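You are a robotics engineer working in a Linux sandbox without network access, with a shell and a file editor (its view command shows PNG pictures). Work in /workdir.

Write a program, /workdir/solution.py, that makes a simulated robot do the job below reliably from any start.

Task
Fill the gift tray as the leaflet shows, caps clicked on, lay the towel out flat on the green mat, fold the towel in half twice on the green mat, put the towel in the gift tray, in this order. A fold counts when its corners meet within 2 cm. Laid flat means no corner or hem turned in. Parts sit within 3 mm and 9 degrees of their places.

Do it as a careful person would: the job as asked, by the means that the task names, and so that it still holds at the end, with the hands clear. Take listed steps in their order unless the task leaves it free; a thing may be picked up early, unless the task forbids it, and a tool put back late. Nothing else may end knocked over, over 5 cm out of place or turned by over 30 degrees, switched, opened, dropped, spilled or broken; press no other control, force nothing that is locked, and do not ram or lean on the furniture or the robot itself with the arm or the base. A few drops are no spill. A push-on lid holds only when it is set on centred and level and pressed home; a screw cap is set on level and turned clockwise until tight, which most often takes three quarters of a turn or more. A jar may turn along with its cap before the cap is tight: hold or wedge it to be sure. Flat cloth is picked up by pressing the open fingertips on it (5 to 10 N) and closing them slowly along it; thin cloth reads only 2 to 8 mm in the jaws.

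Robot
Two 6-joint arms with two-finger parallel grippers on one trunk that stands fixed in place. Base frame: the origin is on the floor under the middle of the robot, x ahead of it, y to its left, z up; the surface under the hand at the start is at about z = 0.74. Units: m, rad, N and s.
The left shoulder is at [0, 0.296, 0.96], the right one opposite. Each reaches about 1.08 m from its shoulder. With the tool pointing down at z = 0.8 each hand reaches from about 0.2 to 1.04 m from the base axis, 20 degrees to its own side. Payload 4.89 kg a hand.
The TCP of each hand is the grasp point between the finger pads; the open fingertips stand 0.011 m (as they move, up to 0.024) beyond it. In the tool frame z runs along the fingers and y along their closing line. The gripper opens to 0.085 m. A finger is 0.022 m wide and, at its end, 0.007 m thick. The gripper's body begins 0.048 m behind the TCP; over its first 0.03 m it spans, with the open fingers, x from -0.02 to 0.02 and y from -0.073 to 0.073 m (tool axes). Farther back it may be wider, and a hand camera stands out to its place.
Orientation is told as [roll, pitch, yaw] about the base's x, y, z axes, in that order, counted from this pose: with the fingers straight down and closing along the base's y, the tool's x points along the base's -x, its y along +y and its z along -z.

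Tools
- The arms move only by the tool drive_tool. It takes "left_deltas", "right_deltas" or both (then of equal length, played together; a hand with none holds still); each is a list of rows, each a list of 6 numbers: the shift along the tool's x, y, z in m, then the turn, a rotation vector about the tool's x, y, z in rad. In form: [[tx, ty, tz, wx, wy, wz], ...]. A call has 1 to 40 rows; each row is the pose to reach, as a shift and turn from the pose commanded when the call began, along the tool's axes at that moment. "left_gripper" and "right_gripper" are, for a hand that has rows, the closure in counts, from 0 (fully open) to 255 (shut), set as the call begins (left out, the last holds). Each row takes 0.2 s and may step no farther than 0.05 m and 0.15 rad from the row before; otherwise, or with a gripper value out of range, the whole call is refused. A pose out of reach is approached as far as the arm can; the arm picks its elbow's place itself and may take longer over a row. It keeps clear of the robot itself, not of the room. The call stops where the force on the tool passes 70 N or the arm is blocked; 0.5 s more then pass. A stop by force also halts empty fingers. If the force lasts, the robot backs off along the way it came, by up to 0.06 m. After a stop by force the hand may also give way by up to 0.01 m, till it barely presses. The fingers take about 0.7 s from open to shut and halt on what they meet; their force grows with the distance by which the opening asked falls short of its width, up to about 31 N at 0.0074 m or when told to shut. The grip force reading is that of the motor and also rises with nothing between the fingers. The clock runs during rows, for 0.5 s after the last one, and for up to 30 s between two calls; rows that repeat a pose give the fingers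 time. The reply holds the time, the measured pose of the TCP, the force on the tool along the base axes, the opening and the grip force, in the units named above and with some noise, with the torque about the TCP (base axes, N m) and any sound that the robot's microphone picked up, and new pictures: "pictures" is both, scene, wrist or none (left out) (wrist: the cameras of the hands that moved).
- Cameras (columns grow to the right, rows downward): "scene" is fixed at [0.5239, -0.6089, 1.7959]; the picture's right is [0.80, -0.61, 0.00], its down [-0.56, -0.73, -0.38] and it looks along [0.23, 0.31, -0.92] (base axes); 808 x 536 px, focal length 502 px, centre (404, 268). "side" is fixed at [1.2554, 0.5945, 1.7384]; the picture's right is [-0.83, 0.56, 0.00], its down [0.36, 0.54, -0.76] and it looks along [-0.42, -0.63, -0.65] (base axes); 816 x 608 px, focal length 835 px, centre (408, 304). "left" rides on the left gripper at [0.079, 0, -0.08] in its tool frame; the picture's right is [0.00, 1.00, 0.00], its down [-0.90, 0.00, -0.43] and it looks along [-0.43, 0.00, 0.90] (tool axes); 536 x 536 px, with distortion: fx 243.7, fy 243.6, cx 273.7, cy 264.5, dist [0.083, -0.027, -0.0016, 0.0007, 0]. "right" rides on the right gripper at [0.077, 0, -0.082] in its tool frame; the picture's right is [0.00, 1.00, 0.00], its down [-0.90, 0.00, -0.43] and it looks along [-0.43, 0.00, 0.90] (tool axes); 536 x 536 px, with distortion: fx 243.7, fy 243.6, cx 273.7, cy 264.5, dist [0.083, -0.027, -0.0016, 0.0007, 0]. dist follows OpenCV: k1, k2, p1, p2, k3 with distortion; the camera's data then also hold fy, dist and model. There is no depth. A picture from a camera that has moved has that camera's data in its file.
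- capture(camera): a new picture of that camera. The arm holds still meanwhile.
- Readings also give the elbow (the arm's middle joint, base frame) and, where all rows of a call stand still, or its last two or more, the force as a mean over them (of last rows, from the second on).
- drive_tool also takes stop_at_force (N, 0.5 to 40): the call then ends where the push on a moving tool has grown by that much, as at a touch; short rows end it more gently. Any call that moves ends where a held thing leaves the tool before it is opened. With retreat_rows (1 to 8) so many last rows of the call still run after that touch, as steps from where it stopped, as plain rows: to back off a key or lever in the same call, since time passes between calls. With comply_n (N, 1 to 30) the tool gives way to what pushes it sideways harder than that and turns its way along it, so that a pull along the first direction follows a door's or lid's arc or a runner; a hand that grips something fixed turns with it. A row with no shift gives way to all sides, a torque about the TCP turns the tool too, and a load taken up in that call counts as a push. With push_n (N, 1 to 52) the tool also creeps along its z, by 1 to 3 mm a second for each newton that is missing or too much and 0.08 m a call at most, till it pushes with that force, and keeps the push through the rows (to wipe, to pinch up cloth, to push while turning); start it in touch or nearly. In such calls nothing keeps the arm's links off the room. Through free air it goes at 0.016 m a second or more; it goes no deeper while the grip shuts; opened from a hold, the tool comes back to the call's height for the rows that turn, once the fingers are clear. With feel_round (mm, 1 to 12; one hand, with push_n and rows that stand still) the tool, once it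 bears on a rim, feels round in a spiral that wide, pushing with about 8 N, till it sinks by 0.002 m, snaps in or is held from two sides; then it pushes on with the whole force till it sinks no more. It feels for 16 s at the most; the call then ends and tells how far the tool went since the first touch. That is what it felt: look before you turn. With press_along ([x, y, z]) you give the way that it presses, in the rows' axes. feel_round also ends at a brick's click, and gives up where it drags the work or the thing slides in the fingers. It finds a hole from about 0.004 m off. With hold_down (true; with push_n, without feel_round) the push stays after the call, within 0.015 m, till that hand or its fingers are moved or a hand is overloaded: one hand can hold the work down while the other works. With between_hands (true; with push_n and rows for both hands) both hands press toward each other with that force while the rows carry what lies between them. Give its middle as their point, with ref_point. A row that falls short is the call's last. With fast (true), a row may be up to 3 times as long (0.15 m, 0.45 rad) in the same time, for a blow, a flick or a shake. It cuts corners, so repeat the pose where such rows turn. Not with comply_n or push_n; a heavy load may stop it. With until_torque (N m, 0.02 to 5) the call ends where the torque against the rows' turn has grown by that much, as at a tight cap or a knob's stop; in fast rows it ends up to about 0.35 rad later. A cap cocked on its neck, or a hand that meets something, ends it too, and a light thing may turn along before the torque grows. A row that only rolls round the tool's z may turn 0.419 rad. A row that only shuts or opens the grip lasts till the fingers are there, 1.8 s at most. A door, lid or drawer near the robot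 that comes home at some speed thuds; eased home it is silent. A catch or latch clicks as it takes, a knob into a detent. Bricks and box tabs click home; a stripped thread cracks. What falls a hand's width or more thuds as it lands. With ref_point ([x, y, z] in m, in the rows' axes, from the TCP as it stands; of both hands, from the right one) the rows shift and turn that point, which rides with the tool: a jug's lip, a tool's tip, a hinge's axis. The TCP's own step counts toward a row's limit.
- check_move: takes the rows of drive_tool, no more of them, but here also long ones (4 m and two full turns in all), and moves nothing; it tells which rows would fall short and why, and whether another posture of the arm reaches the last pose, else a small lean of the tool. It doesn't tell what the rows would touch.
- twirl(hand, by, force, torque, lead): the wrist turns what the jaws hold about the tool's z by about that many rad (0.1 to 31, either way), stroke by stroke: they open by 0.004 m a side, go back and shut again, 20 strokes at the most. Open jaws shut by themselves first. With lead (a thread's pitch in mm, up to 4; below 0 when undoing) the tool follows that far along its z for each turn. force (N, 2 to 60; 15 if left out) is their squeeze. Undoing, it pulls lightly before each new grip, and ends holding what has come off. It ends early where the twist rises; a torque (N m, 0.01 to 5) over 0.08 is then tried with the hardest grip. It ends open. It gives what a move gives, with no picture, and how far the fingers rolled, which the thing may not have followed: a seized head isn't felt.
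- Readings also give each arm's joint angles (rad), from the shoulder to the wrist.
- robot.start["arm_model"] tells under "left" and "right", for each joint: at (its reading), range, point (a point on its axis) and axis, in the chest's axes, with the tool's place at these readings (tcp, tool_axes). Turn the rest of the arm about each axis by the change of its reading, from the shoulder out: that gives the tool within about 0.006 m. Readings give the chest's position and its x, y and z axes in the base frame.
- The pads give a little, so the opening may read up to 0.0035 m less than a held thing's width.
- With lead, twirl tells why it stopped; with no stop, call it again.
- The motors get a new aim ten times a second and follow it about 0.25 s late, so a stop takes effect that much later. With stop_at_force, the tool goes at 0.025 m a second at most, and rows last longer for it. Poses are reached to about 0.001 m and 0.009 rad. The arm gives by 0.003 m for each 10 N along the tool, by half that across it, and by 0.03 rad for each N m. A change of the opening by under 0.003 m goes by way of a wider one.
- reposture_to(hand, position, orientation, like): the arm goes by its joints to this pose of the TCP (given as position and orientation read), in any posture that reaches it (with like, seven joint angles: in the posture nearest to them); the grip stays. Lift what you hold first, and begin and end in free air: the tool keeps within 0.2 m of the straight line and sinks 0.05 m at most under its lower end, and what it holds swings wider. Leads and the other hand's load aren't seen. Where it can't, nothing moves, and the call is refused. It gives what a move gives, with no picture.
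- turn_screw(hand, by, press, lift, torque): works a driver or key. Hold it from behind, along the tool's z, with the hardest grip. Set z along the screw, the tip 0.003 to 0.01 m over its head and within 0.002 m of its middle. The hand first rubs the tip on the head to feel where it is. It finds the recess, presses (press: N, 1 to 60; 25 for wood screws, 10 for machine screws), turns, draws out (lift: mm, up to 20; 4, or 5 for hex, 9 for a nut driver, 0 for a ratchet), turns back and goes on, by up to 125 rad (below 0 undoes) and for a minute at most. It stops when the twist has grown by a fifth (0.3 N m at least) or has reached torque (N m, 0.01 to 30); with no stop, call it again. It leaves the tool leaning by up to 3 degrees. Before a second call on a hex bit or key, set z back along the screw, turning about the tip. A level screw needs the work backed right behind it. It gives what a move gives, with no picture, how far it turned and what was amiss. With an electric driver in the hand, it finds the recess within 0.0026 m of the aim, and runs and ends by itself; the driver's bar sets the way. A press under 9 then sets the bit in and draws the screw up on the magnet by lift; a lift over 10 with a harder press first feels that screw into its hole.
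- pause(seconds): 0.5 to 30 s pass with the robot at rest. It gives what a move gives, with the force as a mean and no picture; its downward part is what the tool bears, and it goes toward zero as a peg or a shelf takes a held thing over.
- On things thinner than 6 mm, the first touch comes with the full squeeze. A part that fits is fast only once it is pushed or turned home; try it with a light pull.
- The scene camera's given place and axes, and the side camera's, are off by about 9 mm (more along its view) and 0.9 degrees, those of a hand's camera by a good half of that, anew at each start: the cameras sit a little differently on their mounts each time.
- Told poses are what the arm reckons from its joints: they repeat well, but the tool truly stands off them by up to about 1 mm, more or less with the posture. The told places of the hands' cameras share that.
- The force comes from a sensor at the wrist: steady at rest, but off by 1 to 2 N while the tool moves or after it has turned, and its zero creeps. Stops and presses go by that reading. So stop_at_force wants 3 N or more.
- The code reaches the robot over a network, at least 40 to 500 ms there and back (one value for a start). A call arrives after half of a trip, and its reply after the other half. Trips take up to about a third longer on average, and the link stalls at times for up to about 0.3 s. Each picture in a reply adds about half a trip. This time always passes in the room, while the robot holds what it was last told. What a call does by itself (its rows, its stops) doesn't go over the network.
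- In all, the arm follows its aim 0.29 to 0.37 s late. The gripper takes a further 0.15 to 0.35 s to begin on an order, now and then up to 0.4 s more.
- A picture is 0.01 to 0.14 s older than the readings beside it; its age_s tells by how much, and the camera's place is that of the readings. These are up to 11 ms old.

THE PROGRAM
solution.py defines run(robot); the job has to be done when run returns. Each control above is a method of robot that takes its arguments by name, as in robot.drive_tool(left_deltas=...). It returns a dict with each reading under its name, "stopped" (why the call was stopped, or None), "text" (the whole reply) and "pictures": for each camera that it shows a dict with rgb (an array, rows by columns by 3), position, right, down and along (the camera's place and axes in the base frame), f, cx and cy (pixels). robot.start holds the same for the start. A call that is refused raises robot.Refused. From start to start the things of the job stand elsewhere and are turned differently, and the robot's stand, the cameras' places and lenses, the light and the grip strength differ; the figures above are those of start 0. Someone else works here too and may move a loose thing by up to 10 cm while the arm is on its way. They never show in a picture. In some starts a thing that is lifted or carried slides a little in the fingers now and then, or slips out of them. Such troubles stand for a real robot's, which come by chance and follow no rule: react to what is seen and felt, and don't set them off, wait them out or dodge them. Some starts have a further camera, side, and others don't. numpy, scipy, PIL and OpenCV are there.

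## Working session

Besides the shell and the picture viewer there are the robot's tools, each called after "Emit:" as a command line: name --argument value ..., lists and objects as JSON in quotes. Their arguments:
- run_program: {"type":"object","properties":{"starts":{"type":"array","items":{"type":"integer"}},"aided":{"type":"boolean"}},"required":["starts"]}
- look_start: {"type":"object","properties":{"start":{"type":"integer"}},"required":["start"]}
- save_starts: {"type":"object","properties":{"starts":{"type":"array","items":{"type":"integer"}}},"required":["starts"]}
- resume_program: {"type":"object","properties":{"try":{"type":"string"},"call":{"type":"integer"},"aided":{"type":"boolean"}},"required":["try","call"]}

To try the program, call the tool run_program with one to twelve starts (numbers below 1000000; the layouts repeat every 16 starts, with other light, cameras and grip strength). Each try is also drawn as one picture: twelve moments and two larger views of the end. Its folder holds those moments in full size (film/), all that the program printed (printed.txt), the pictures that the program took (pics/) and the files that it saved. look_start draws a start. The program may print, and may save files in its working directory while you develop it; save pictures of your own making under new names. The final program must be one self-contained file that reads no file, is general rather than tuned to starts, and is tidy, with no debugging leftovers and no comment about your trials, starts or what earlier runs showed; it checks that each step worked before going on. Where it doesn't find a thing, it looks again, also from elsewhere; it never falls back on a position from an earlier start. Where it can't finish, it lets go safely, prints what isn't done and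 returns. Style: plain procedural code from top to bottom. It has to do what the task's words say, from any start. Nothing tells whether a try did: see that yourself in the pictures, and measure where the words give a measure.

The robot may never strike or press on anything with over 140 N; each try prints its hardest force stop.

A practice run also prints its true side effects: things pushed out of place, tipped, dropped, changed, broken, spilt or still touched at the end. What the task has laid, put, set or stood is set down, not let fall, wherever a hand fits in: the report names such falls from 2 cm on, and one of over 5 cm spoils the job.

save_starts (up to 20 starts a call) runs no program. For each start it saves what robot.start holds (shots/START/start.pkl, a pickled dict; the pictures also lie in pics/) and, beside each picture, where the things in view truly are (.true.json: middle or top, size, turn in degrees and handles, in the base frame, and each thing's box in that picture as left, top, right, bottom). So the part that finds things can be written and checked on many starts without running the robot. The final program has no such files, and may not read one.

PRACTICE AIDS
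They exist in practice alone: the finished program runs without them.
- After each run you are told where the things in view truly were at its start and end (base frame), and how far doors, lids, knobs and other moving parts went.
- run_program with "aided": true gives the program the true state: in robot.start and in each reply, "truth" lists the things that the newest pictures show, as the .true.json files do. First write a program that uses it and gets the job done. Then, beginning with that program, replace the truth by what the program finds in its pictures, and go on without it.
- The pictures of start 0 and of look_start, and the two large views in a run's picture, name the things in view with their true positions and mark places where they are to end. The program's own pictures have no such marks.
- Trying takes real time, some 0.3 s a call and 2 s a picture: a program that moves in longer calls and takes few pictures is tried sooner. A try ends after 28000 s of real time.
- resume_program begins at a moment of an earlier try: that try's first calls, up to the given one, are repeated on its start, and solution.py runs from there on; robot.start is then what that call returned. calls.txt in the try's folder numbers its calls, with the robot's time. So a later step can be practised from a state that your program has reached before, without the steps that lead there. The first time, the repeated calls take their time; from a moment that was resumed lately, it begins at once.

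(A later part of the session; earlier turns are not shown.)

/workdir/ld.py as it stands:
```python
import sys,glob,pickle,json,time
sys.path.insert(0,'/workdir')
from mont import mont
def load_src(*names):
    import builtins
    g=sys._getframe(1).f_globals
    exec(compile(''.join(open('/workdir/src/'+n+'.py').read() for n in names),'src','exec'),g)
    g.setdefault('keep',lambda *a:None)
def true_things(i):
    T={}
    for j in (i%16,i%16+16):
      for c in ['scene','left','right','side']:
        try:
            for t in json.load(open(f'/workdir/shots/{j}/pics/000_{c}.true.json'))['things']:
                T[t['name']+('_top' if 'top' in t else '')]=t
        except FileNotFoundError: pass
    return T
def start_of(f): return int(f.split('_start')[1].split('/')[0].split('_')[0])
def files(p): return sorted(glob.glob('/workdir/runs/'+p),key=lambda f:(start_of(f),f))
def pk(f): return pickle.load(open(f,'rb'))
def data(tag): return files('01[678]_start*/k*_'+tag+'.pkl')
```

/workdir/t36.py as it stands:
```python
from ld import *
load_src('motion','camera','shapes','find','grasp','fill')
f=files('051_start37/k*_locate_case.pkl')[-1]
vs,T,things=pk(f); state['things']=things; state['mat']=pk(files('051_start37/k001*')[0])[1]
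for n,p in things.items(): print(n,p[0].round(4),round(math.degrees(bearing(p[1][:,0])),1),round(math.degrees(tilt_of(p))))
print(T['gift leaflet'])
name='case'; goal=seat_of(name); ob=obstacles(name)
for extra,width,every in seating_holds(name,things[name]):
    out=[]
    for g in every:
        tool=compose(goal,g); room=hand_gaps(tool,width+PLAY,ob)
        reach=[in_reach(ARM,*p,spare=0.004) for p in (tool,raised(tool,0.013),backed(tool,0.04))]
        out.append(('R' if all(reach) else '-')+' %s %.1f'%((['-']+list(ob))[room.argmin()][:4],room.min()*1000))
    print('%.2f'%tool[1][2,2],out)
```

```bash
cd /workdir && cat src/motion.py; sed -n 1,249p src/shapes.py
```

```text
import functools
import math

import cv2
import numpy as np
from scipy import fft, ndimage, optimize, spatial
from scipy.spatial.transform import Rotation

# ---------------------------------------------------------------- geometry

TABLE = 0.74
UP = np.array([0.0, 0.0, 1.0])
TOOL_DOWN = np.diag([-1.0, 1.0, -1.0])
HANDS = ("left", "right")
SHOULDERS = {"left": np.array([0.06, 0.42, 0.96]), "right": np.array([0.06, -0.42, 0.96])}
UPPER_ARM, FOREARM = 0.425, 0.392
CAMERA_PLACE = np.array([0.078, 0.0, -0.081])
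MAT_SIZE = np.array([0.35, 0.47])

state = {}


class GiveUp(Exception):
    """A step could not be finished."""


class Slipped(Exception):
    """A try has gone wrong and is to be made again."""


def vec(*values):
    return np.array(values, float)


def unit(v):
    return np.asarray(v, float) / (np.linalg.norm(v) + 1e-12)


def norm(v):
    return float(np.linalg.norm(v))


def wrap(angle, period=2 * math.pi):
    return (angle + period / 2) % period - period / 2


def heading(angle):
    return vec(math.cos(angle), math.sin(angle), 0.0)


def bearing(v):
    return math.atan2(v[1], v[0])


def at_height(point, z):
    return vec(point[0], point[1], z)


def turn(rotation_vector):
    return Rotation.from_rotvec(rotation_vector).as_matrix()


def turn_between(a, b):
    """Rotation vector, in base axes, that takes the axes a to the axes b."""
    return Rotation.from_matrix(b @ a.T).as_rotvec()


def hand_axes(yaw=0.0, lean=0.0):
    """Tool axes with a level closing line; a positive lean points the fingers away from the camera's side."""
    return turn(UP * yaw) @ turn([0.0, -lean, 0.0]) @ TOOL_DOWN


def tip_length(opening):
    """How far the fingertips stand beyond the TCP; they swing on an arc as they close."""
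    return float(np.interp(opening, [0.0, 0.009, 0.025, 0.045, 0.065, 0.085],
                           [0.0238, 0.0241, 0.0236, 0.0214, 0.0175, 0.0108]))


def fingertip_pose(tip, axes, width=0.0):
    return tip - axes[:, 2] * tip_length(width), axes


def counts(opening):
    return int(np.clip(round(255 * (1 - opening / 0.085)), 0, 255))


# ---------------------------------------------------------------- what the arms can reach

def arm_posture(hand, point, axes):
    """Heading of the arm, spare length of the arm, angle of the last joint and place of the first wrist joint."""
    side = 1.0 if hand == "left" else -1.0
    wrist = point - 0.242 * axes[:, 2] - SHOULDERS[hand]
    direction = bearing(wrist) + side * math.asin(min(1.0, 0.134 / norm(wrist[:2])))
    across = heading(direction + math.pi / 2)
    link = unit(np.cross(axes[:, 2], across))
    first_wrist = wrist - 0.1 * link
    first_wrist -= across * (first_wrist @ across)
    roll = math.atan2(link @ axes[:, 1], -link @ axes[:, 0])
    return direction, UPPER_ARM + FOREARM - norm(first_wrist), roll, first_wrist + SHOULDERS[hand]


def wrist_bend(hand, point, axes):
    """Angle of the first wrist joint, which comes to its end when the hand is near and points ahead."""
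    direction, _, _, first_wrist = arm_posture(hand, point, axes)
    arm = first_wrist - SHOULDERS[hand]
    link = np.cross(axes[:, 2], heading(direction + math.pi / 2))
    forearm = math.acos(min(1.0, (arm @ arm + FOREARM ** 2 - UPPER_ARM ** 2) / (2 * norm(arm) * FOREARM)))
    return math.atan2(arm @ heading(direction), arm[2]) + forearm + math.atan2(link[2], link @ heading(direction))


def in_reach(hand, point, axes, spare=0.008):
    _, length, roll, first_wrist = arm_posture(hand, point, axes)
    return length > spare and abs(roll) < 2.98 and first_wrist[2] > TABLE + 0.11


def tilt_and_yaw(hand, point, axes):
    """Split tool axes into a tilt off the plumb line and a yaw that the last joint can take."""
    swing = np.cross(-UP, axes[:, 2])
    tilt = unit(swing) * math.atan2(norm(swing), -axes[2, 2])
    direction = arm_posture(hand, point, axes)[0]
    return tilt, direction + wrap(bearing(-(turn(-tilt) @ axes)[:, 0]) - direction)


# ---------------------------------------------------------------- moving the arms

def note(reply):
    state["reply"] = reply
    state["snapped"] |= "snap" in str(reply.get("heard"))
    return reply


def reading(hand, name):
    return np.array(state["reply"][hand + "_" + name], float)


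def measured(hand):
    return reading(hand, "position"), Rotation.from_euler("xyz", reading(hand, "orientation")).as_matrix() @ TOOL_DOWN


def opening(hand):
    return float(reading(hand, "opening"))


def aim(hand):
    """The pose that the hand was last told to take."""
    return state["aim"][hand]


def drive(poses, grips=None, **options):
    """Play absolute poses, one per row, as calls of drive_tool; ends early when a call is stopped."""
    length = len(next(iter(poses.values())))
    for first in range(0, length, 40):
        arguments = dict(options)
        for hand, rows in poses.items():
            p0, r0 = aim(hand)
            arguments[hand + "_deltas"] = [
                [float(x) for x in np.r_[r0.T @ (p - p0), r0.T @ turn_between(r0, r)]] for p, r in rows[first:first + 40]]
            if grips and hand in grips:
                arguments[hand + "_gripper"] = grips[hand]
        reply = note(state["robot"].drive_tool(**arguments))
        for hand, rows in poses.items():
            p, r = rows[first:first + 40][-1]
            seen_p, seen_r = measured(hand)
            yielded = reply["stopped"] or "push_n" in options or "comply_n" in options
            lost = norm(seen_p - p) > 0.006 or norm(turn_between(seen_r, r)) > 0.04
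            state["aim"][hand] = (seen_p, seen_r) if yielded or lost else (p, r)
        if reply["stopped"]:
            break
    return reply


def straight_rows(paths, step=0.045, turn_step=0.13):
    """Rows in straight lines through the poses of each hand, all hands in step; the first pose is left out."""
    def coordinates(hand, point, axes):
        point = np.asarray(point, float)
        tilt, yaw = tilt_and_yaw(hand, point, axes)
        return np.r_[point, tilt, yaw]

    rows = {hand: [] for hand in paths}
    stops = np.array([[coordinates(hand, *pose) for pose in path] for hand, path in paths.items()]).swapaxes(0, 1)
    for here, legs in zip(stops, np.diff(stops, axis=0)):
        count = int(max(max(norm(leg[:3]) / step, norm(leg[3:]) / turn_step) for leg in legs)) + 1
        for hand, start, leg in zip(paths, here, legs):
            rows[hand] += [(c[:3], turn(c[3:6]) @ hand_axes(c[6])) for c in np.linspace(start, start + leg, count + 1)[1:]]
    return rows


def travel(paths, step=0.045, turn_step=0.13, rest=0, grips=None, **options):
    """Take the hands through their waypoints and hold them for some rows at the last."""
    rows = straight_rows({hand: [aim(hand)] + list(path) for hand, path in paths.items()}, step, turn_step)
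    return drive({hand: rows[hand] + rows[hand][-1:] * rest for hand in paths}, grips, **options)


def move(hand, point, axes=None, grip=None, **options):
    axes = aim(hand)[1] if axes is None else axes
    return travel({hand: [(point, axes)]}, grips=None if grip is None else {hand: grip}, **options)


def shift(hand, offset, **options):
    return move(hand, aim(hand)[0] + offset, **options)


def set_grip(hand, grip, rows=5, **options):
    return drive({hand: [aim(hand)] * rows}, {hand: grip}, **options)


def begin(robot):
    state.clear()
    state.update(robot=robot, reply=robot.start, mount={}, flip={}, things={}, seated=[], snapped=False)
    state["aim"] = {hand: measured(hand) for hand in HANDS}


def stretched_to(hand, point, axes, spare=0.025):
    """These axes, tilted away from the shoulder just as far as the arm needs to get to the point."""
    across = heading(arm_posture(hand, point, axes)[0] + math.pi / 2)
    for tilt in np.arange(0.0, 1.2, 0.04):
        tilted = turn(-across * tilt) @ axes
        if arm_posture(hand, point, tilted)[1] > spare:
            break
    return tilted


# ---------------------------------------------------------------- shapes; a pose is a pair (point, axes)

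def placed(pose, points):
    return np.asarray(points, float) @ pose[1].T + pose[0]


def relative(pose, points):
    return (np.asarray(points, float) - pose[0]) @ pose[1]


def compose(first, second):
    return placed(first, second[0]), first[1] @ second[1]


def inverse(pose):
    return -pose[1].T @ pose[0], pose[1].T


def upright(point, yaw=0.0):
    return np.array(point, float), turn(UP * yaw)


def tilt_of(pose):
    return math.acos(np.clip(pose[1][2, 2], -1, 1))


def ring(length, width, z, corner=0.0, x=0.0, y=0.0):
    """A level rectangle with rounded corners, counter-clockwise from above."""
    centres = rectangle(vec(x, y, z), length / 2 - corner, width / 2 - corner)
    arc = np.linspace(0, math.pi / 2, 2 + int(corner * 600)) if corner else [0.0]
    return np.array([centre + corner * heading(k * math.pi / 2 + a) for k, centre in enumerate(centres) for a in arc])


def circle(diameter, z, x=0.0):
    return ring(diameter, diameter, z, diameter / 2, x)


def convex(points):
    """A convex solid as its corners and its face planes."""
    hull = spatial.ConvexHull(points)
    return np.asarray(points)[hull.vertices], np.unique(hull.equations.round(5), axis=0)


def block(length, width, low, high, corner=0.0, bevel=0.0, x=0.0, y=0.0):
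    levels = ((low, bevel), (low + bevel, 0.0), (high - bevel, 0.0), (high, bevel))
    return convex(np.vstack([ring(length - 2 * cut, width - 2 * cut, z, max(corner - cut, 0.0), x, y) for z, cut in levels]))


def drum(diameter, low, high, bevel):
    return block(diameter, diameter, low, high, diameter / 2, bevel)


def box(low, high):
    corners = np.stack(np.meshgrid(*zip(low, high)), axis=-1).reshape(-1, 3)
    return corners, np.vstack([np.column_stack([np.eye(3), -high]), np.column_stack([-np.eye(3), low])])


# Each thing has its origin under its middle. Marks are the lines that show on it from above, and its tint is the
# colour of its top, as colour_ratios gives it, against the grey of the table.
TRAY_FLOOR = 0.006
BOARD_TOP = 0.011
CARD_HOLDER = vec(-0.148, -0.035, BOARD_TOP)
POCKETS = {"card": -0.076, "case": -0.0401, "tin": 0.0114, "bottle": 0.061}
SHAPES = {
    "tray": {"height": 0.024, "marks": [ring(0.345, 0.198, 0.024), ring(0.331, 0.184, 0.024)],
             "solids": [block(0.345, 0.198, 0.0, TRAY_FLOOR), block(0.006, 0.198, 0.0, 0.016, x=0.104)]
             + [block(0.345, 0.007, 0.0, 0.024, y=side * 0.0955) for side in (1, -1)]
             + [block(0.007, 0.198, 0.0, 0.024, x=side * 0.169) for side in (1, -1)]},
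    "board": {"height": BOARD_TOP, "marks": [ring(0.34, 0.15, BOARD_TOP)],
              "solids": [block(0.34, 0.15, 0.0, BOARD_TOP), block(0.014, 0.056, 0.0, 0.02, x=CARD_HOLDER[0], y=CARD_HOLDER[1])]},
    "insert": {"height": 0.032, "tint": (0.21, -0.3), "solids": [block(0.181, 0.055, 0.0, 0.032)],
               "marks": [ring(0.1813, 0.0552, 0.032, 0.003), ring(0.0036, 0.0451, 0.032, x=POCKETS["card"]),
                         ring(0.0371, 0.0371, 0.032, x=POCKETS["case"]), circle(0.0354, 0.032, POCKETS["tin"]),
                         circle(0.0272, 0.032, POCKETS["bottle"])]},
    "bottle": {"height": 0.08, "tint": (0.0, 0.0), "marks": [circle(0.0118, 0.08)],
               "solids": [drum(0.026, 0.0, 0.062, 0.0018), drum(0.0185, 0.05, 0.068, 0.001), drum(0.0118, 0.06, 0.08, 0.0003)]},
    "card": {"height": 0.052, "tint": (0.06, -0.12), "marks": [ring(0.003, 0.044, 0.052)],
             "solids": [block(0.003, 0.044, 0.0, 0.052)]},
    "case": {"height": 0.018, "tint": (0.38, 0.69), "solids": [block(0.0345, 0.0345, 0.0, 0.018, 0.007, 0.002)],
             "marks": [ring(0.0335, 0.0335, 0.0172, 0.0065), ring(0.0101, 0.0101, 0.018, y=-0.0108)]},
    "lid": {"height": 0.012, "tint": (0.17, 0.36), "marks": [circle(0.0347, 0.012)], "solids": [drum(0.0355, 0.0, 0.012, 0.0005)]},
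    "cap": {"height": 0.023, "tint": (0.17, 0.36), "marks": [circle(0.025, 0.023)], "solids": [drum(0.0255, 0.0, 0.023, 0.0004)]},
    "tin": {"height": 0.032, "tint": (0.0, 0.05), "marks": [circle(0.028, 0.032)],
            "solids": [drum(0.034, 0.0, 0.028, 0.0016), drum(0.0284, 0.02, 0.032, 0.0005)]},
}
THINGS = tuple(SHAPES)
SHAPES["leaflet"] = {"solids": [convex([(x, y, z) for y in (0, 0.43) for x, z in ((0, 0), (0.21, 0), (0.098, 0.27))])]}
SHAPES["table"] = {"solids": [block(3.0, 3.0, -1.0, 0.0)]}
FLAT_THINGS = ("tray", "board")
PURPLE = ("case", "lid", "cap")
ROUND = ("bottle", "tin", "lid", "cap")
CLICKING = ("lid", "cap")


def middle_of(name, pose):
    return placed(pose, UP * SHAPES[name]["height"] / 2)


def posed_about_middle(name, middle, axes):
    return middle - axes[:, 2] * SHAPES[name]["height"] / 2, axes


def turned_about_middle(name, pose, rotation_vector):
    """The pose after a turn that is given in the thing's own axes."""
    return posed_about_middle(name, middle_of(name, pose), pose[1] @ turn(rotation_vector))


def levelled(name, pose, z):
    """The pose stood upright at a height."""
    return upright(at_height(middle_of(name, pose), z), bearing(pose[1][:, 0]))


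def corners_of(name, pose):
    return placed(pose, np.vstack([corners for corners, _ in SHAPES[name]["solids"]]))


def half_sizes(name):
    return SHAPES[name]["solids"][0][0].max(axis=0)[:2]


@functools.lru_cache(None)
def bounds(name):
    corners = corners_of(name, upright((0, 0, 0)))
    return corners.min(axis=0), corners.max(axis=0)


@functools.lru_cache(None)
def skin(name):
    """Points all over a part, in its own frame."""
    points = box_points(*bounds(name), 0.004)
    if name in ROUND:
        points[:, :2] *= np.minimum(1.0, half_sizes(name)[0] / (np.linalg.norm(points[:, :2], axis=1, keepdims=True) + 1e-9))
    return points


def depth_inside(name, pose, points):
    """How deep points lie inside a thing; below zero they are at least that far outside."""
    local = relative(pose, points)
    return np.max([-(local @ planes[:, :3].T + planes[:, 3]).max(axis=-1) for _, planes in SHAPES[name]["solids"]], axis=0)


def gaps(points, things, limit=0.012):
    """How far some points stay from each thing, up to a limit."""
    found = [limit]
    for name, pose in things.items():
        low, high = bounds(name)
        local = relative(pose, points)
        near = points[((local > low - limit) & (local < high + limit)).all(axis=1)]
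        found.append(min(limit, -depth_inside(name, pose, near).max()) if len(near) else limit)
    return np.array(found)


def hidden(points, eye, planes, margin):
    """Which points a convex solid, grown by margin, hides from the eye."""
    outside = points @ planes[:, :3].T + planes[:, 3] - margin
    rate = (eye - points) @ planes[:, :3].T
    crossing = -outside / np.where(np.abs(rate) < 1e-9, 1e-9, rate)
    enter = np.where(rate <= -1e-9, crossing, 0.0).max(axis=1)
    leave = np.where(rate > -1e-9, crossing, 1.0).min(axis=1)
    return np.maximum(enter, 0.0) < leave


# ---------------------------------------------------------------- fitting a shape to pictures

def features(view):
    """Keep with a view its picture, smoothed and with a fourth channel for purple, and the gripper as it stood."""
    if "smooth" not in view:
        smooth = cv2.GaussianBlur(view["rgb"].astype(np.float32), (0, 0), 0.6)
        view["smooth"] = np.dstack([smooth, cv2.GaussianBlur(smooth @ np.float32([1.1, -2.0, 0.9]), (0, 0), 0.8)])
        view["frame"] = np.pad(np.ones(np.array(smooth.shape[:2]) - 6, np.uint8), 3)
        view["free"] = free_pixels(view)
        tints = np.dstack(colour_ratios(view["rgb"]))
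        grey = (np.linalg.norm(tints, axis=2) < 0.25) & (smooth[..., 1] > 50) & (view["free"] > 0)
        view["tints"] = tints - (np.median(tints[grey], axis=0) if grey.any() else 0.0)
        view["gripper"] = [box(*corners) for corners in gripper_boxes(view["opening"])]
    return view


def visible_edges(name, pose, view, others):
    """Points and tangents, a few pixels apart, on those edges of a thing that the camera has in sight."""
    shape = SHAPES[name]
    eye = relative(pose, view["place"])
    loops = list(shape["marks"]) if eye[2] > shape["height"] else []
    loops += [circle(2 * half_sizes(name)[0], 0.0)] if name in ROUND and eye[2] < 0 else []
    for corners, _ in shape["solids"] if name not in FLAT_THINGS + ("insert",) else []:
        pixels = project(view, placed(pose, corners)).astype(np.float32)
        loops.append(corners[cv2.convexHull(pixels, clockwise=True, returnPoints=False)[:, 0]])
    points, tangents = [np.zeros((0, 3))], [np.zeros((0, 3))]
    for loop in loops:
        legs = np.roll(loop, -1, axis=0) - loop
        pixels = project(view, placed(pose, loop))
        length = np.r_[0, np.cumsum(np.linalg.norm(np.roll(pixels, -1, axis=0) - pixels, axis=1))]
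        steps = np.arange(1.0, length[-1], max(2.5, length[-1] / 150))
        leg = np.searchsorted(length, steps) - 1
        points.append(loop[leg] + legs[leg] * ((steps - length[leg]) / np.diff(length)[leg])[:, None])
        tangents.append(legs[leg] / np.linalg.norm(legs[leg], axis=1, keepdims=True))
    points, tangents = np.vstack(points), np.vstack(tangents) @ pose[1].T
    covered = np.zeros(len(points), bool)
    for _, planes in shape["solids"]:
        covered |= hidden(points, eye, planes, -0.0004)
    points = placed(pose, points)
    covers = [(view["tool"], view["gripper"], 0.0015)]
    covers += [(others[n], SHAPES[n]["solids"], -0.002 if n in FLAT_THINGS else 0.0015) for n in others if n != name]
    for other, solids, margin in covers:
        local, eye = relative(other, points), relative(other, view["place"])
        for _, planes in solids:
            covered |= hidden(local, eye, planes, margin)
    pixels = project(view, points)
    covered |= (pixels < 3).any(axis=1) | (pixels > np.array(view["frame"].shape[::-1]) - 4).any(axis=1)
    return points[~covered], tangents[~covered]


LEVEL = vec(0.02, 0.02, 0.0002, 0.0005, 0.0005, 0.3)
FREE = vec(0.02, 0.02, 0.01, 0.2, 0.2, 0.3)


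def fit_pose(name, pose, views, spread, others=None, reaches=(3, 2, 2), axes=np.eye(3)):
    """Move a thing's pose till its edges lie on those of the pictures; returns it and the share of edges found.

    spread tells how far it may shift along the given axes and turn about them.
    """
    both = np.kron(np.eye(2), axes)
    moved, score, stiffness = np.zeros(6), 0.0, (both / spread ** 2) @ both.T
    for reach in reaches:
        centre, rows = middle_of(name, pose), [np.zeros((0, 8))]
        for view in map(features, views):
            points, tangents = visible_edges(name, pose, view, others or {})
            if len(points):
                found, normals, strength = find_edges(view, view["smooth"], view["frame"], points, tangents, reach)
                pixels = project(view, points)
                slope = np.column_stack([np.sum((project(view, points + e * 1e-4) - pixels) * normals, axis=1) / 1e-4
                                         for e in np.eye(3)])
                strength = np.maximum(strength, 0.0) ** 2
                rows.append(np.column_stack([slope, np.cross(points - centre, slope), np.sum((found - pixels) * normals, axis=1),
                                             strength / (strength + 14.0 ** 2)]))
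        rows = np.vstack(rows)
        if len(rows) < 20:
            return pose, 0.0
        slopes, misses, trust = rows[:, :6], rows[:, 6], rows[:, 7]
        step = np.zeros(6)
        for width in reach * np.array([1.0, 0.6, 0.4, 0.3, 0.3]):
            weights = trust / (1 + ((misses - slopes @ step) / width) ** 2) ** 2 / width ** 2
            step = np.linalg.solve((slopes.T * weights) @ slopes + stiffness, slopes.T @ (weights * misses) - stiffness @ moved)
        moved += step
        pose = centre + step[:3] + turn(step[3:]) @ (pose[0] - centre), turn(step[3:]) @ pose[1]
        score = float(np.sum(trust * np.exp(-(misses - slopes @ step) ** 2)) / (len(rows) + 10))
    return pose, score
```

```bash
cd /workdir; sed -i 's/051_start37/055_start37/g' t36.py && python t36.py 2>&1 | tail -40; grep -n "=====\|SLIP\|DROP\|drop" runs/055_start0/log.txt | head -40
```

```text
tray [ 0.8371 -0.4589  0.74  ] -1.1 0
leaflet [ 1.0368 -0.5924  0.7386] -0.0 0
board [ 0.8333 -0.6476  0.74  ] 0.0 0
insert [ 0.9741 -0.462   0.746 ] -91.0 0
bottle [ 0.9722 -0.5224  0.756 ] -91.3 0
card [ 0.9762 -0.3871  0.76  ] -91.1 0
case [ 0.7971 -0.4578  0.746 ] 90.0 0
lid [ 0.9742 -0.4724  0.792 ] -90.8 0
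cap [ 0.9725 -0.5222  0.8185] -91.2 0
tin [ 0.9735 -0.473   0.766 ] -91.0 0
{'name': 'gift leaflet', 'centre': [1.127, -0.381, 0.873], 'size': [0.42, 0.193, 0.265], 'yaw': -88.0, 'tilt': 0, 'foot_top_z': [0.74, 1.005]}
-0.45 ['- bott -10.9', '- leaf -64.6', '- card -1.0', '- card -1.4']
-0.54 ['- bott -12.1', '- leaf -64.5', '- card -1.5', '- card -1.4']
-0.62 ['- bott -8.3', '- leaf -56.2', '- card -1.4', '- card -1.4']
-0.70 ['- cap -9.5', '- leaf -46.7', '- card -1.4', '- card -1.4']
-0.76 ['- cap -7.1', '- leaf -36.1', '- card -1.0', '- card -1.4']
-0.83 ['- cap -10.5', '- leaf -24.5', '- card 0.5', '- card -1.4']
-0.88 ['- cap -6.6', '- leaf -12.1', '- inse 2.7', '- card -1.4']
-0.92 ['- cap 2.3', '- card -1.4', '- inse 2.8', '- card -1.4']
-0.96 ['- inse 2.8', '- card -1.4', '- inse 2.8', '- card -1.4']
-0.98 ['- inse 2.8', '- lid -1.5', '- inse 2.8', '- card -1.4']
-1.00 ['- inse 2.8', '- lid -2.0', '- inse 2.8', '- lid -2.0']
-1.00 ['- inse 2.8', '- lid -2.2', '- inse 2.8', '- lid -2.2']
-1.00 ['- inse 2.8', 'R lid -2.0', '- inse 2.8', '- lid -2.0']
-0.98 ['- inse 2.8', 'R card -1.4', '- inse 2.8', '- leaf -12.0']
-0.96 ['- inse 2.8', 'R card -1.4', '- cap 1.9', '- leaf -21.5']
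-0.92 ['- inse 2.8', 'R card -1.4', '- cap -4.0', '- leaf -32.5']
-0.88 ['- inse 2.7', 'R card -1.4', '- cap -8.9', '- leaf -44.9']
-0.83 ['- card 0.5', 'R card -1.4', '- cap -8.2', '- leaf -56.2']
-0.76 ['- card -1.0', 'R card -1.4', '- cap -6.6', '- leaf -65.2']
-0.70 ['- card -1.4', 'R card -1.4', '- cap -9.2', '- leaf -68.3']
-0.62 ['- card -1.4', 'R card -1.4', '- bott -10.3', '- leaf -69.0']
-0.54 ['- card -1.5', '- card -1.4', '- bott -11.1', '- leaf -64.6']
-0.45 ['- card -1.0', '- tray -1.8', '- inse -13.0', '- leaf -64.6']
12:mode drops
13:drops {'insert': [(0.32226659317619877, 0)], 'tin': [(0.9486801134423273, 0)], 'lid': [(0.8847865581629846, 0)], 'card': [(0.7744305317108161, 0)]}
18:===== insert
27:DROPPED insert 0.32 0
28:SLIP dev drop
62:===== tin
71:DROPPED tin 0.95 0
72:SLIP dev drop
105:===== bottle
122:===== lid
131:DROPPED lid 0.88 0
132:SLIP dev drop
145:SLIP the lid is not in the fingers
168:SLIP the lid is not in the fingers
187:===== cap
205:===== card
215:SLIP the card is not in the fingers
225:SLIP the card is not in the fingers
235:SLIP the card is not in the fingers
240:SLIP the fingers cannot get at the card
248:SLIP the card is not in the fingers
257:SLIP the card is not in the fingers
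267:DROPPED card 0.77 0
268:SLIP dev drop
```

```bash
cd /workdir && awk '/===== card/{f=1} f' runs/055_start0/log.txt | cut -c1-190 | head -70
```

```text
===== card
   seat insert true [0.921, -0.398, 0.762] y -90.0 t 0 err [-0.  -0.6 -0.4] yaw -90.4 tilt 0.0 0.73
   locate card true [0.656, -0.637, 0.777] y -177.0 t 8 err [267.2 227.6   2.6] yaw -6.6 tilt 90.0 0.35
   stopover [0. 0. 1.]
   plan 6.0 0.044 take [ 0.64 -0.   -0.77] leave [-0.38 -0.66 -0.64]
   hover card true [0.656, -0.637, 0.777] y -177.0 t 8 err [267.2 227.6   2.6] yaw -6.6 tilt 90.0 0.29
[at card] t=1182.9 real=1669 stop= | r [0.8978, -0.409, 0.8029] o=0.056 F=[-0.6, -0.3, 0.4]  
[touched] t=1185.0 real=1671 stop= | r [0.8979, -0.409, 0.7998] o=0.056 F=[0.2, 0.0, 2.6]  
[shut] t=1187.9 real=1677 stop= | r [0.8976, -0.4094, 0.8026] o=0.0353 F=[-0.5, 0.7, 7.3]  
[not held] t=1187.9 real=1677 stop= | r [0.8976, -0.4094, 0.8026] o=0.0353 F=[-0.5, 0.7, 7.3]  
SLIP the card is not in the fingers
   seat insert true [0.922, -0.399, 0.762] y -90.0 t 0 err [-0.2 -0.5 -0.5] yaw -89.8 tilt 0.0 0.76
   locate card true [0.656, -0.637, 0.777] y -177.0 t 8 err [263.8 227.3   2.4] yaw -1.3 tilt 90.0 0.33
   stopover [0. 0. 1.]
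   plan 5.9 0.044 take [ 0.57  0.   -0.82] leave [-0.41 -0.71 -0.57]
   hover card true [0.656, -0.637, 0.777] y -177.0 t 8 err [263.8 227.3   2.4] yaw -1.3 tilt 90.0 0.24
[at card] t=1232.0 real=1722 stop= | r [0.897, -0.4097, 0.8031] o=0.0599 F=[-0.2, -0.3, -0.1]  
[touched] t=1234.5 real=1726 stop=stopped in row 6 (right hand): the force on the tool changed by as much as was asked; the  | r [0.8966, -0.4096, 0.7996] o=0.0599 F=[0.6, 0.2, 0.0]  
[shut] t=1236.4 real=1731 stop=stopped in row 3 (right hand): the held thing left the tool; the commanded pose is now the | r [0.8963, -0.4093, 0.7992] o=0.0 F=[0.2, 0.4, 0.1]  
[not held] t=1236.4 real=1731 stop=stopped in row 3 (right hand): the held thing left the tool; the commanded pose is now the | r [0.8963, -0.4093, 0.7992] o=0.0 F=[0.2, 0.4, 0.1]  
SLIP the card is not in the fingers
   seat insert true [0.935, -0.398, 0.762] y -90.0 t 0 err [-0.2 -0.9 -0.3] yaw -90.3 tilt 0.0 0.65
   fallen card true [0.656, -0.637, 0.777] y -177.0 t 8 err [243.  224.1  -2.3] yaw -1.0 tilt 87.8 [0.45, 0.26, 0.33, 0.0]
   locate card true [0.656, -0.637, 0.777] y -177.0 t 8 err [248.6 223.  -13. ] yaw -0.4 tilt 89.7 0.37
   stopover [ 0.49 -0.87  0.  ]
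   plan 13.0 0.003 take [ 0.57 -0.01 -0.82] leave [ 0.34  0.19 -0.92]
   hover card true [0.656, -0.637, 0.777] y -177.0 t 8 err [248.6 223.  -13. ] yaw -0.4 tilt 89.7 0.31
[at card] t=1302.1 real=1822 stop= | r [0.8858, -0.4137, 0.7919] o=0.0101 F=[-1.2, 0.8, 2.0]  
[shut] t=1304.6 real=1827 stop= | r [0.8864, -0.4137, 0.7908] o=0.0 F=[0.9, -0.1, 0.1]  
[not held] t=1304.6 real=1827 stop= | r [0.8864, -0.4137, 0.7908] o=0.0 F=[0.9, -0.1, 0.1]  
SLIP the card is not in the fingers
   seat insert true [0.936, -0.399, 0.762] y -90.0 t 0 err [-0.9 -0.2 -0.3] yaw -90.3 tilt 0.0 0.78
   fallen card true [0.656, -0.637, 0.777] y -177.0 t 8 err [ 0.7  0.  -0.5] yaw 2.4 tilt 7.4 [0.39]
   fallen card true [0.656, -0.637, 0.777] y -177.0 t 8 err [304.1 232.7  14.4] yaw -180.0 tilt 92.3 [0.54, 0.52, 0.44, 0.26]
   locate card true [0.656, -0.637, 0.777] y -177.0 t 8 err [302.4 235.4  15.9] yaw 179.5 tilt 113.4 0.31
SLIP the fingers cannot get at the card
   seat insert true [0.936, -0.399, 0.762] y -90.0 t 0 err [-0.7 -0.1 -0.3] yaw -90.3 tilt 0.0 0.75
   locate card true [0.656, -0.637, 0.777] y -177.0 t 8 err [299.9 243.1  24. ] yaw 179.7 tilt 100.3 0.5
   plan 3.8 0.003 take [ 0.21 -0.82 -0.53] leave [ 0.72 -0.   -0.7 ]
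   hover card true [0.656, -0.637, 0.777] y -177.0 t 8 err [299.9 243.1  24. ] yaw 179.7 tilt 100.3 0.63
[at card] t=1429.5 real=1984 stop= | r [0.9519, -0.3633, 0.8109] o=0.0196 F=[-0.2, 0.5, -0.7]  
[shut] t=1431.9 real=1986 stop= | r [0.9519, -0.3631, 0.811] o=0.0 F=[-1.0, 0.8, -1.4]  
[not held] t=1431.9 real=1986 stop= | r [0.9519, -0.3631, 0.811] o=0.0 F=[-1.0, 0.8, -1.4]  
SLIP the card is not in the fingers
   seat insert true [0.936, -0.399, 0.762] y -90.0 t 0 err [-0.6 -0.3 -0.3] yaw -90.3 tilt 0.0 0.79
   fallen card true [0.656, -0.637, 0.777] y -177.0 t 8 err [301.1 265.3  19.2] yaw 179.7 tilt 86.4 [0.55, 0.36, 0.34, 0.0]
   locate card true [0.656, -0.637, 0.777] y -177.0 t 8 err [300.9 267.2  20.7] yaw 179.9 tilt 92.6 0.4
   plan 3.2 0.003 take [ 0.3  -0.66 -0.69] leave [ 0.78 -0.   -0.62]
   hover card true [0.656, -0.637, 0.777] y -177.0 t 8 err [300.9 267.2  20.7] yaw 179.9 tilt 92.6 0.74
[at card] t=1498.2 real=2063 stop= | r [0.9505, -0.3419, 0.8133] o=0.0193 F=[-0.4, 0.0, 0.6]  
[shut] t=1500.5 real=2066 stop= | r [0.9504, -0.3418, 0.8133] o=0.0 F=[-0.4, 0.1, 1.2]  
[not held] t=1500.5 real=2066 stop= | r [0.9504, -0.3418, 0.8133] o=0.0 F=[-0.4, 0.1, 1.2]  
SLIP the card is not in the fingers
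   seat insert true [0.936, -0.399, 0.762] y -90.0 t 0 err [-0.5 -0.2 -0.3] yaw -90.3 tilt 0.0 0.79
   fallen card true [0.656, -0.637, 0.777] y -177.0 t 8 err [ 0.2  0.  -1.6] yaw 4.3 tilt 8.1 [0.19, 0.39, 0.37, 0.49]
   locate card true [0.656, -0.637, 0.777] y -177.0 t 8 err [-0.4 -0.2 -1.1] yaw 7.6 tilt 6.3 0.36
   plan 0.0 0.003 take [-0.11 -0.02 -0.99] leave [ 0.  0. -1.]
   hover card true [0.656, -0.637, 0.777] y -177.0 t 8 err [-0.4 -0.2 -1.1] yaw 7.6 tilt 6.3 0.4
[at card] t=1567.3 real=2159 stop= | r [0.6592, -0.6369, 0.8038] o=0.0193 F=[-0.5, 0.8, 0.5]  
[shut] t=1569.8 real=2163 stop= | r [0.6593, -0.6371, 0.8039] o=0.0028 F=[0.2, -0.5, 0.1]  
   expected card true [0.656, -0.637, 0.777] y -174.0 t 6 err [ 0.3 -0.7 -0.8] yaw 7.0 tilt 6.2
   in hand card true [0.656, -0.637, 0.777] y -174.0 t 6 err [ 0.9 -2.6 -4.3] yaw 6.6 tilt 6.1 0.69
DROPPED card 0.77 0
SLIP dev drop
   seat insert true [0.653, -0.031, 0.762] y -11.0 t 0 err [ 282.4 -369.9   -0. ] yaw -90.3 tilt 0.0 0.05
   search tray true [0.627, -0.167, 0.752] y -11.0 t 0 err [ 120.3 -279.    -0. ] yaw 0.0 tilt 0.0 [0.12, 0.12, 0.11]
   search board true [0.819, -0.183, 0.75] y -95.0 t 0 err [-101.  -737.1   -4.5] yaw -8.7 tilt 0.0 [0.08, 0.07, 0.07]
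   search card true [0.851, -0.293, 0.752] y -148.0 t 90 err [-130.2  -41.2   21.7] yaw -3.5 tilt 25.6 [0.63, 0.66, 0.41]
   search case true [1.01, -0.596, 0.749] y -92.0 t 0 err [-0.2 -0.6 -0.4] yaw -92.4 tilt 0.0 [0.69, 0.69, 0.62]
   search tray true [0.627, -0.167, 0.752] y -11.0 t 0 err [ 109.  -279.8   -0. ] yaw 0.0 tilt 0.0 [0.12, 0.13, 0.12]
```

```bash
cd /workdir && grep -n "search \(card\|board\)" runs/055_start0/log.txt | cut -c1-170; sed -n 1,269p src/find.py
```

```text
4:   search board true [0.799, -0.595, 0.75] y -176.0 t 0 err [-0.6 -0.6 -5. ] yaw 3.5 tilt 0.0 [0.5, 0.48, 0.4]
7:   search card true [0.654, -0.639, 0.777] y -176.0 t 0 err [-0.8 -1.2 -0.4] yaw 3.9 tilt 5.4 [0.51, 0.37, 0.5, 0.5]
36:   search board true [0.799, -0.595, 0.75] y -176.0 t 0 err [-0.8 -0.3 -4.8] yaw 3.6 tilt 0.0 [0.53, 0.53, 0.42]
39:   search card true [0.654, -0.639, 0.777] y -176.0 t 0 err [268.5 229.9  -2.3] yaw 5.5 tilt 56.5 [0.52, 0.65, 0.67, 0.52]
271:   search board true [0.819, -0.183, 0.75] y -95.0 t 0 err [-101.  -737.1   -4.5] yaw -8.7 tilt 0.0 [0.08, 0.07, 0.07]
272:   search card true [0.851, -0.293, 0.752] y -148.0 t 90 err [-130.2  -41.2   21.7] yaw -3.5 tilt 25.6 [0.63, 0.66, 0.41]
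275:   search board true [0.819, -0.183, 0.75] y -95.0 t 0 err [ -80.8 -724.1   -4.5] yaw -4.8 tilt 0.0 [0.07, 0.07, 0.07]
278:   search board true [0.819, -0.183, 0.75] y -95.0 t 0 err [ -98.1 -729.4   -4.5] yaw -7.0 tilt 0.0 [0.07, 0.07, 0.07]
279:   search card true [0.851, -0.293, 0.752] y -148.0 t 90 err [-128.6  -38.8   17.7] yaw -3.3 tilt 28.6 [0.63, 0.4, 0.64]
282:   search board true [0.819, -0.183, 0.75] y -95.0 t 0 err [ -82.2 -720.7   -4.5] yaw -4.8 tilt 0.0 [0.07, 0.07, 0.07]
285:   search board true [0.819, -0.183, 0.75] y -95.0 t 0 err [ -98.  -728.9   -4.5] yaw -6.6 tilt 0.0 [0.07, 0.07, 0.07]
286:   search card true [0.851, -0.293, 0.752] y -148.0 t 90 err [-130.7  -41.7   23.3] yaw -3.6 tilt 25.8 [0.61, 0.66, 0.38]
289:   search board true [0.819, -0.183, 0.75] y -95.0 t 0 err [ -82.9 -722.1   -4.5] yaw -5.6 tilt 0.0 [0.07, 0.07, 0.07]


# ---------------------------------------------------------------- searching the table for a thing

CELL = 0.002
IN_HOLDER = vec(0.003, 0.003, 0.0007, 0.01, 0.1, 0.03)


def search_grid(z):
    return plan_grid(on_mat(0.05, -0.56), 0.32, 0.32, z, CELL)


def mean_from_above(views, z, measure):
    """Bring the views down on a level grid and average a measure of them wherever they see it."""
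    grid, total, count = search_grid(z), 0.0, 0.0
    for view in map(features, views):
        pixels = project(view, grid)
        seen = cv2.erode(sample(view["free"], pixels), np.ones((3, 3)))
        total, count = total + seen * measure(view, pixels), count + seen
    return total / np.maximum(count, 2.5)


def edge_direction(view, pixels):
    """Edges as complex numbers: the size tells how clear they are and the angle is twice that of their normal."""
    logs = np.log(sample(view["smooth"][..., :3], pixels) + 20)
    tensor = ((cv2.Sobel(logs, cv2.CV_32F, 0, 1) + 1j * cv2.Sobel(logs, cv2.CV_32F, 1, 0)) ** 2).sum(axis=2)
    return tensor / (np.abs(tensor) + 0.25)


def is_purple(view, pixels):
    tints = sample(view["tints"], pixels)
    return (tints[..., 1] > 0.14) & (tints[..., 0] > 0.04)


def peaks(score, count):
    rows, columns = np.nonzero(score == ndimage.maximum_filter(score, 11))
    order = np.argsort(-score[rows, columns])[:count]
    return zip(rows[order], columns[order])


def mark_matches(name, views, floor, yaws, count):
    """The upright poses on a level floor at which a thing's marks best match the edges that the views agree on."""
    grid = search_grid(floor)
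    field = fft.fft2(mean_from_above(views, floor + SHAPES[name]["height"], edge_direction))
    points, tangents = map(np.vstack, zip(*[outline(mark, CELL / 2) for mark in SHAPES[name]["marks"]]))
    spacing = np.minimum(np.linalg.norm(points - np.roll(points, 1, axis=0), axis=1), CELL)
    best, best_yaw = np.full(grid.shape[:2], -np.inf), np.zeros(grid.shape[:2])
    for yaw in yaws:
        cells = np.round(points @ turn(UP * yaw).T / CELL).astype(int)
        pattern = np.zeros(grid.shape[:2], np.complex64)
        np.add.at(pattern, (cells[:, 0], cells[:, 1]), -spacing * (tangents[:, 0] + 1j * tangents[:, 1]) ** 2 * np.exp(2j * yaw))
        score = fft.ifft2(field * fft.fft2(pattern).conj()).real
        best, best_yaw = np.maximum(score, best), np.where(score > best, yaw, best_yaw)
    return [upright(grid[cell], best_yaw[cell]) for cell in peaks(best, count)]


def floor_under(point, things):
    """The height of the insert, the board, the tray's floor or rim, or the table at a place."""
    for name, height in (("insert", SHAPES["insert"]["height"]), ("board", BOARD_TOP), ("tray", TRAY_FLOOR)):
        margin = (half_sizes(name) - np.abs(relative(things[name], point)[:2])).min() if name in things else -1.0
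        if margin >= 0:
            height = SHAPES["tray"]["height"] if name == "tray" and margin < 0.007 else height
            return height + (things[name][0][2] if name == "insert" else TABLE)
    return TABLE


def resting(name, point, axes):
    """The pose in which a thing has its middle over a point and its lowest corner as high as that point."""
    pose = posed_about_middle(name, point, axes)
    return pose[0] + UP * (point[2] - corners_of(name, pose)[:, 2].min()), axes


def laid_level(name, axes):
    """The nearest axes with which a thing has one of its sides down."""
    if name in ROUND:
        axes = axes @ turn(UP * bearing(axes[2]))
    upper = max(np.vstack([axes.T, -axes.T]), key=lambda axis: axis[2])
    return turn(unit(np.cross(upper, UP)) * math.acos(min(1.0, upper[2]))) @ axes


def first_guesses(name, views, things):
    """Rough poses, anywhere on the table, that are worth a closer fit."""
    if name in FLAT_THINGS:
        matches = mark_matches(name, views, TABLE, state["mat"][1] + np.arange(-0.3, 0.3, 0.015), 40)
        point, axes = next((p for p in matches if "tray" not in things or abs(relative(things["tray"], p[0])[1]) > 0.17), matches[0])
        return [(point + vec(x, y, 0), axes) for x in (-0.006, 0, 0.006) for y in (-0.006, 0, 0.006)]
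    guesses = []
    yaws = [0.0] if name in ROUND else np.arange(0, 2 * math.pi, 0.005 / half_sizes(name).max())
    for floor in TABLE + np.arange(5 if name == "insert" else 3) * BOARD_TOP / 2:
        guesses += mark_matches(name, views, floor, yaws, 2 if name == "insert" else 8)
    if name in PURPLE:
        purple = cv2.GaussianBlur(mean_from_above(views, TABLE + 0.018, is_purple).astype(np.float32), (0, 0), 4)
        for point in [search_grid(TABLE)[cell] for cell in peaks(purple, 6) if purple[cell] > 0.2]:
            foot = at_height(point, floor_under(point, things))
            guesses += [upright(foot, yaw) for yaw in ([0.0] if name in ROUND else np.arange(6) * math.pi / 12)]
            if name == "cap":
                guesses += [resting(name, foot, turn(heading(yaw) * math.pi / 2)) for yaw in np.arange(4) * math.pi / 4]
    return [pose for pose in guesses if name in FLAT_THINGS or has_its_tint(name, pose, best_views(views, middle_of(name, pose), 4))]


def guesses_near(name, spot, views, things):
    """Rough poses near a spot for a part that may lie any way up: those whose outlines best match the edges."""
    floors = {floor_under(point, things) for point in plan_grid(spot, 0.02, 0.02, TABLE, 0.005).reshape(-1, 3)}
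    reach = 0.033 if name == "bottle" else 0.021
    shifts = np.vstack([plan_grid((0, 0), reach, reach, floor - spot[2], CELL).reshape(-1, 3) for floor in floors])
    fields = []
    for view in map(features, views):
        field = edge_direction(view, np.dstack(np.meshgrid(*map(np.arange, view["frame"].shape[::-1]))))
        field = ndimage.gaussian_filter(field.real, 1.5) + 1j * ndimage.gaussian_filter(field.imag, 1.5)
        steps = project(view, spot + UP * 0.01 + shifts) - project(view, spot + UP * 0.01)
        fields.append((view, (field * view["free"]).astype(np.complex64), steps.round().astype(int)))
    turns = Rotation.from_quat(np.random.default_rng(0).normal(size=(400 if name in ROUND else 1000, 4))).as_matrix()
    guesses = []
    for group in (turns, [laid_level(name, axes) for axes in turns[:200]]):
        matches = []
        for axes in group:
            pose, total, count = resting(name, spot, axes), np.zeros(len(shifts)), 20
            for view, field, steps in fields:
                points, tangents = (values[::2] for values in visible_edges(name, pose, view, {}))
                pixels = project(view, points)
                along = (project(view, points + tangents * 0.001) - pixels) @ [1, 1j]
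                cells = (pixels.round().astype(int) @ [1, field.shape[1]])[None] + (steps @ [1, field.shape[1]])[:, None]
                total += (field.take(cells, mode="clip") @ (along / np.abs(along)) ** 2).real
                count += len(points)
            matches.append((total.max() / count, (pose[0] + shifts[total.argmax()], axes)))
        guesses += [pose for _, pose in sorted(matches, key=lambda match: -match[0])[:15]]
    return guesses


def has_its_tint(name, pose, views):
    """Whether the top of a part, or the side of one that lies, shows the part's colour."""
    half = half_sizes(name) if name in PURPLE else SHAPES[name]["marks"][0].max(axis=0)[:2]
    spots = placed(pose, outline(ring(*half, SHAPES[name]["height"] * (1.0 if tilt_of(pose) < 1 else 0.5)), half.max() / 3)[0])
    pixels = [(view, project(view, spots)[None]) for view in map(features, views)]
    tints = np.vstack([np.zeros((0, 2))] + [sample(view["tints"], p)[sample(view["free"], p) > 0] for view, p in pixels])
    return len(tints) > 0 and norm(np.median(tints, axis=0) - SHAPES[name]["tint"]) < 0.17


def best_views(views, point, count):
    """The views that have a point in sight, the nearest first."""
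    seeing = [view for view in map(features, views) if sample(view["free"], project(view, point)[None, None])[0, 0]]
    return sorted(seeing, key=lambda view: norm(view["place"] - point))[:count]


def leans_on_something(name, pose, things):
    points = placed(pose, skin(name))
    lowest = points[np.argmin(points[:, 2])]
    floor = floor_under(lowest, {other: things[other] for other in FLAT_THINGS if other in things})
    return lowest[2] > TABLE - 0.005 and gaps(points[points[:, 2] > floor + 0.005], things).min() < 0.003


def card_in_holder(views, things):
    """The fit of the card as it stands in its holder on the board, where it may lean a little."""
    holder = compose(things["board"], upright(CARD_HOLDER))
    fits = [fit_pose("card", compose(holder, (np.zeros(3), turn([0, lean, 0]))), views, IN_HOLDER, things, (4, 3, 2), holder[1])
            for lean in (-0.12, 0.0, 0.12)]
    return max(fits, key=lambda fit: fit[1])


def fit_level(name, pose, views, things):
    """The best fit near a rough pose with one side down on its floor."""
    middle = middle_of(name, pose)
    floor = TABLE if name in FLAT_THINGS else floor_under(middle, things)
    starts = [resting(name, at_height(middle, floor), laid_level(name, pose[1]))]
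    if name == "bottle" and tilt_of(starts[0]) > 1.0:
        starts.append(turned_about_middle(name, starts[0], [0, math.pi, 0]))
        starts = [(point + axes[:, 2] * step, axes) for point, axes in starts for step in np.arange(-0.048, 0.049, 0.006)]
    return max((fit_pose(name, start, views, LEVEL, things) for start in starts), key=lambda fit: fit[1])


def settle(name, pose, views, things):
    """The best fit near a rough pose: level on its floor, unless a leaning pose is clearly better."""
    if name == "card" and "board" in things and norm(relative(things["board"], pose[0]) - CARD_HOLDER) < 0.008:
        return card_in_holder(views, things)
    if name in FLAT_THINGS:
        return fit_level(name, pose, views, things)
    starts = [pose] + [turned_about_middle(name, pose, heading(k * math.pi / 2) * 0.008 / half_sizes(name).max()) for k in range(4)]
    free = sorted((fit_pose(name, start, views, FREE, things, (8, 4, 2, 2)) for start in starts), key=lambda fit: -fit[1])
    level = max((fit_level(name, start, views, things) for start in (pose, free[0][0])), key=lambda fit: fit[1])
    return next((fit for fit in free if fit[1] > level[1] + 0.04 and leans_on_something(name, fit[0], things)), level)


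def best_fit(name, guesses, views, things):
    """The best pose, with its score, that some guesses lead to; things are the poses of the others."""
    fits = []
    for pose in guesses:
        middle = middle_of(name, pose)
        seeing = best_views(views, middle, 4)
        if len(seeing) > 1 and all(depth_inside(n, things[n], middle) < -0.004 for n in things if n not in FLAT_THINGS):
            spread = FREE if tilt_of(pose) > 0.1 or name == "insert" else LEVEL
            reaches = (5, 3, 2) if name in PURPLE or tilt_of(pose) > 0.1 else (2, 2)
            fits.append(fit_pose(name, pose, seeing, spread, things, reaches) + (seeing,))
    fits = [settle(name, pose, seeing, things) for pose, _, seeing in sorted(fits, key=lambda fit: -fit[1])[:3]]
    if name == "card" and "board" in things:
        fits.append(card_in_holder(best_views(views, placed(things["board"], CARD_HOLDER), 4), things))
    state["dev_fits"] = fits
    return max(fits, key=lambda fit: fit[1], default=(None, 0.0))


def changed_spots(before, after):
    """The places on the table where pairs of pictures from the same poses differ, the largest change first."""
    views = []
    for old, new in zip(before, after):
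        first, second = (cv2.GaussianBlur(np.log(features(view)["smooth"][..., :3] + 20), (0, 0), 1.0) for view in (old, new))
        second -= np.median(second - first, axis=(0, 1))
        beyond = np.maximum(second - cv2.dilate(first, np.ones((5, 5))), cv2.erode(first, np.ones((5, 5))) - second).max(axis=2)
        views.append(dict(new, change=np.clip(beyond / 0.2, 0, 1)))
    change = mean_from_above(views, TABLE + 0.018, lambda view, pixels: sample(np.float32(view["change"]), pixels))
    change = cv2.GaussianBlur(np.float32(change), (0, 0), 6)
    return [search_grid(TABLE)[cell] for cell in peaks(change, 4) if change[cell] > 0.2]


def shade_of(view):
    return np.log(cv2.GaussianBlur(view["rgb"].astype(np.float32), (0, 0), 0.7).sum(axis=2) + 10)


def shades(pose, views, points, normal):
    """The shades of some points on a face of a thing, one row for each view that looks on that face."""
    points = placed(pose, points)
    facing = [view for view in best_views(views, points.mean(axis=0), 4) if unit(view["place"] - points[0]) @ pose[1] @ normal > 0.4]
    return np.array([sample(shade_of(view), project(view, points)[None])[0] for view in facing]).reshape(-1, len(points))


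def hollowness(name, pose, views):
    """How clearly the top of a lid or cap shows a rim round a hollow; a middling value where it is not in sight."""
    diameter, height = 2 * half_sizes(name)[0], SHAPES[name]["height"]
    rim = circle(diameter - 0.003, height)
    seen = shades(pose, views, np.vstack([rim, rim * vec(0.72, 0.72, 1)]), UP)
    return np.median(np.abs(seen[:, :len(rim)] - seen[:, len(rim):]).mean(axis=1)) if len(seen) else 0.21


def print_contrast(pose, views):
    """How much more pattern the card shows on its upper half, where its print is, than on the lower; middling if unseen."""
    y, z = (values.ravel() for values in np.meshgrid(np.linspace(-0.015, 0.015, 16), np.linspace(0.006, 0.02, 8)))
    lower = np.column_stack([np.zeros(len(y)), y, z])
    seen = np.vstack([shades(pose, views, np.vstack([lower + UP * 0.026, lower]), vec(side, 0, 0)) for side in (1, -1)])
    return np.max(seen[:, :len(y)].std(axis=1) - 2 * seen[:, len(y):].std(axis=1)) if len(seen) else 0.04


def right_way_round(name, pose, views):
    """Of the poses that give a part the same outline, the one that its hollow, clasp or print shows."""
    flipped = turned_about_middle(name, pose, [math.pi, 0, 0])
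    if name in CLICKING:
        return min((pose, flipped), key=lambda p: hollowness(name, p, views))
    if name == "card" and tilt_of(pose) > 0.3:
        return max((pose, flipped), key=lambda p: print_contrast(p, views))
    if name == "case":
        poses = [turned_about_middle(name, p, UP * k * math.pi / 2) for p in (pose, flipped) for k in range(4)]
        clasp = ring(0.005, 0.005, 0.018, y=-0.0108)
        seen = [shades(p, views, np.vstack([clasp, clasp * vec(1, -1, 1)]), UP) for p in poses]
        return poses[np.argmax([np.mean(s[:, :4] - s[:, 4:]) if len(s) else 0.25 for s in seen])]
    return pose


def find_leaflet(views, tray):
    """The foot of the leaflet's right edge, found with the dark drawing of the tray that is printed beside it."""
    y, z = np.meshgrid(np.arange(-0.22, 0.14, CELL), np.arange(0.02, 0.11, 0.003))
    best = (0.0, 0.19, -0.15)
    for foot in np.arange(0.18, 0.225, 0.005):
        face = placed(tray, np.stack([foot + 0.364 * z, y, z], axis=-1))
        steps = []
        for view in best_views(views, placed(tray, (0.22, -0.06, 0.06)), 4):
            pixels = project(view, face)
            step = np.abs(cv2.Sobel(np.log(sample(view["smooth"][..., :3], pixels) + 20), cv2.CV_32F, 1, 0)).max(axis=2)
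            steps.append(np.ma.masked_array(ndimage.maximum_filter1d(step, 3, axis=1), sample(view["free"], pixels) == 0))
        profile = np.ma.median(np.ma.vstack(steps), axis=0).filled(0)
        match = profile[:-56] + profile[27:-29] + profile[56:]
        best = max(best, (match.max(), foot, y[0, match.argmax()]))
    return compose(tray, upright((best[1] - 0.008, best[2] - 0.003, 0)))
```

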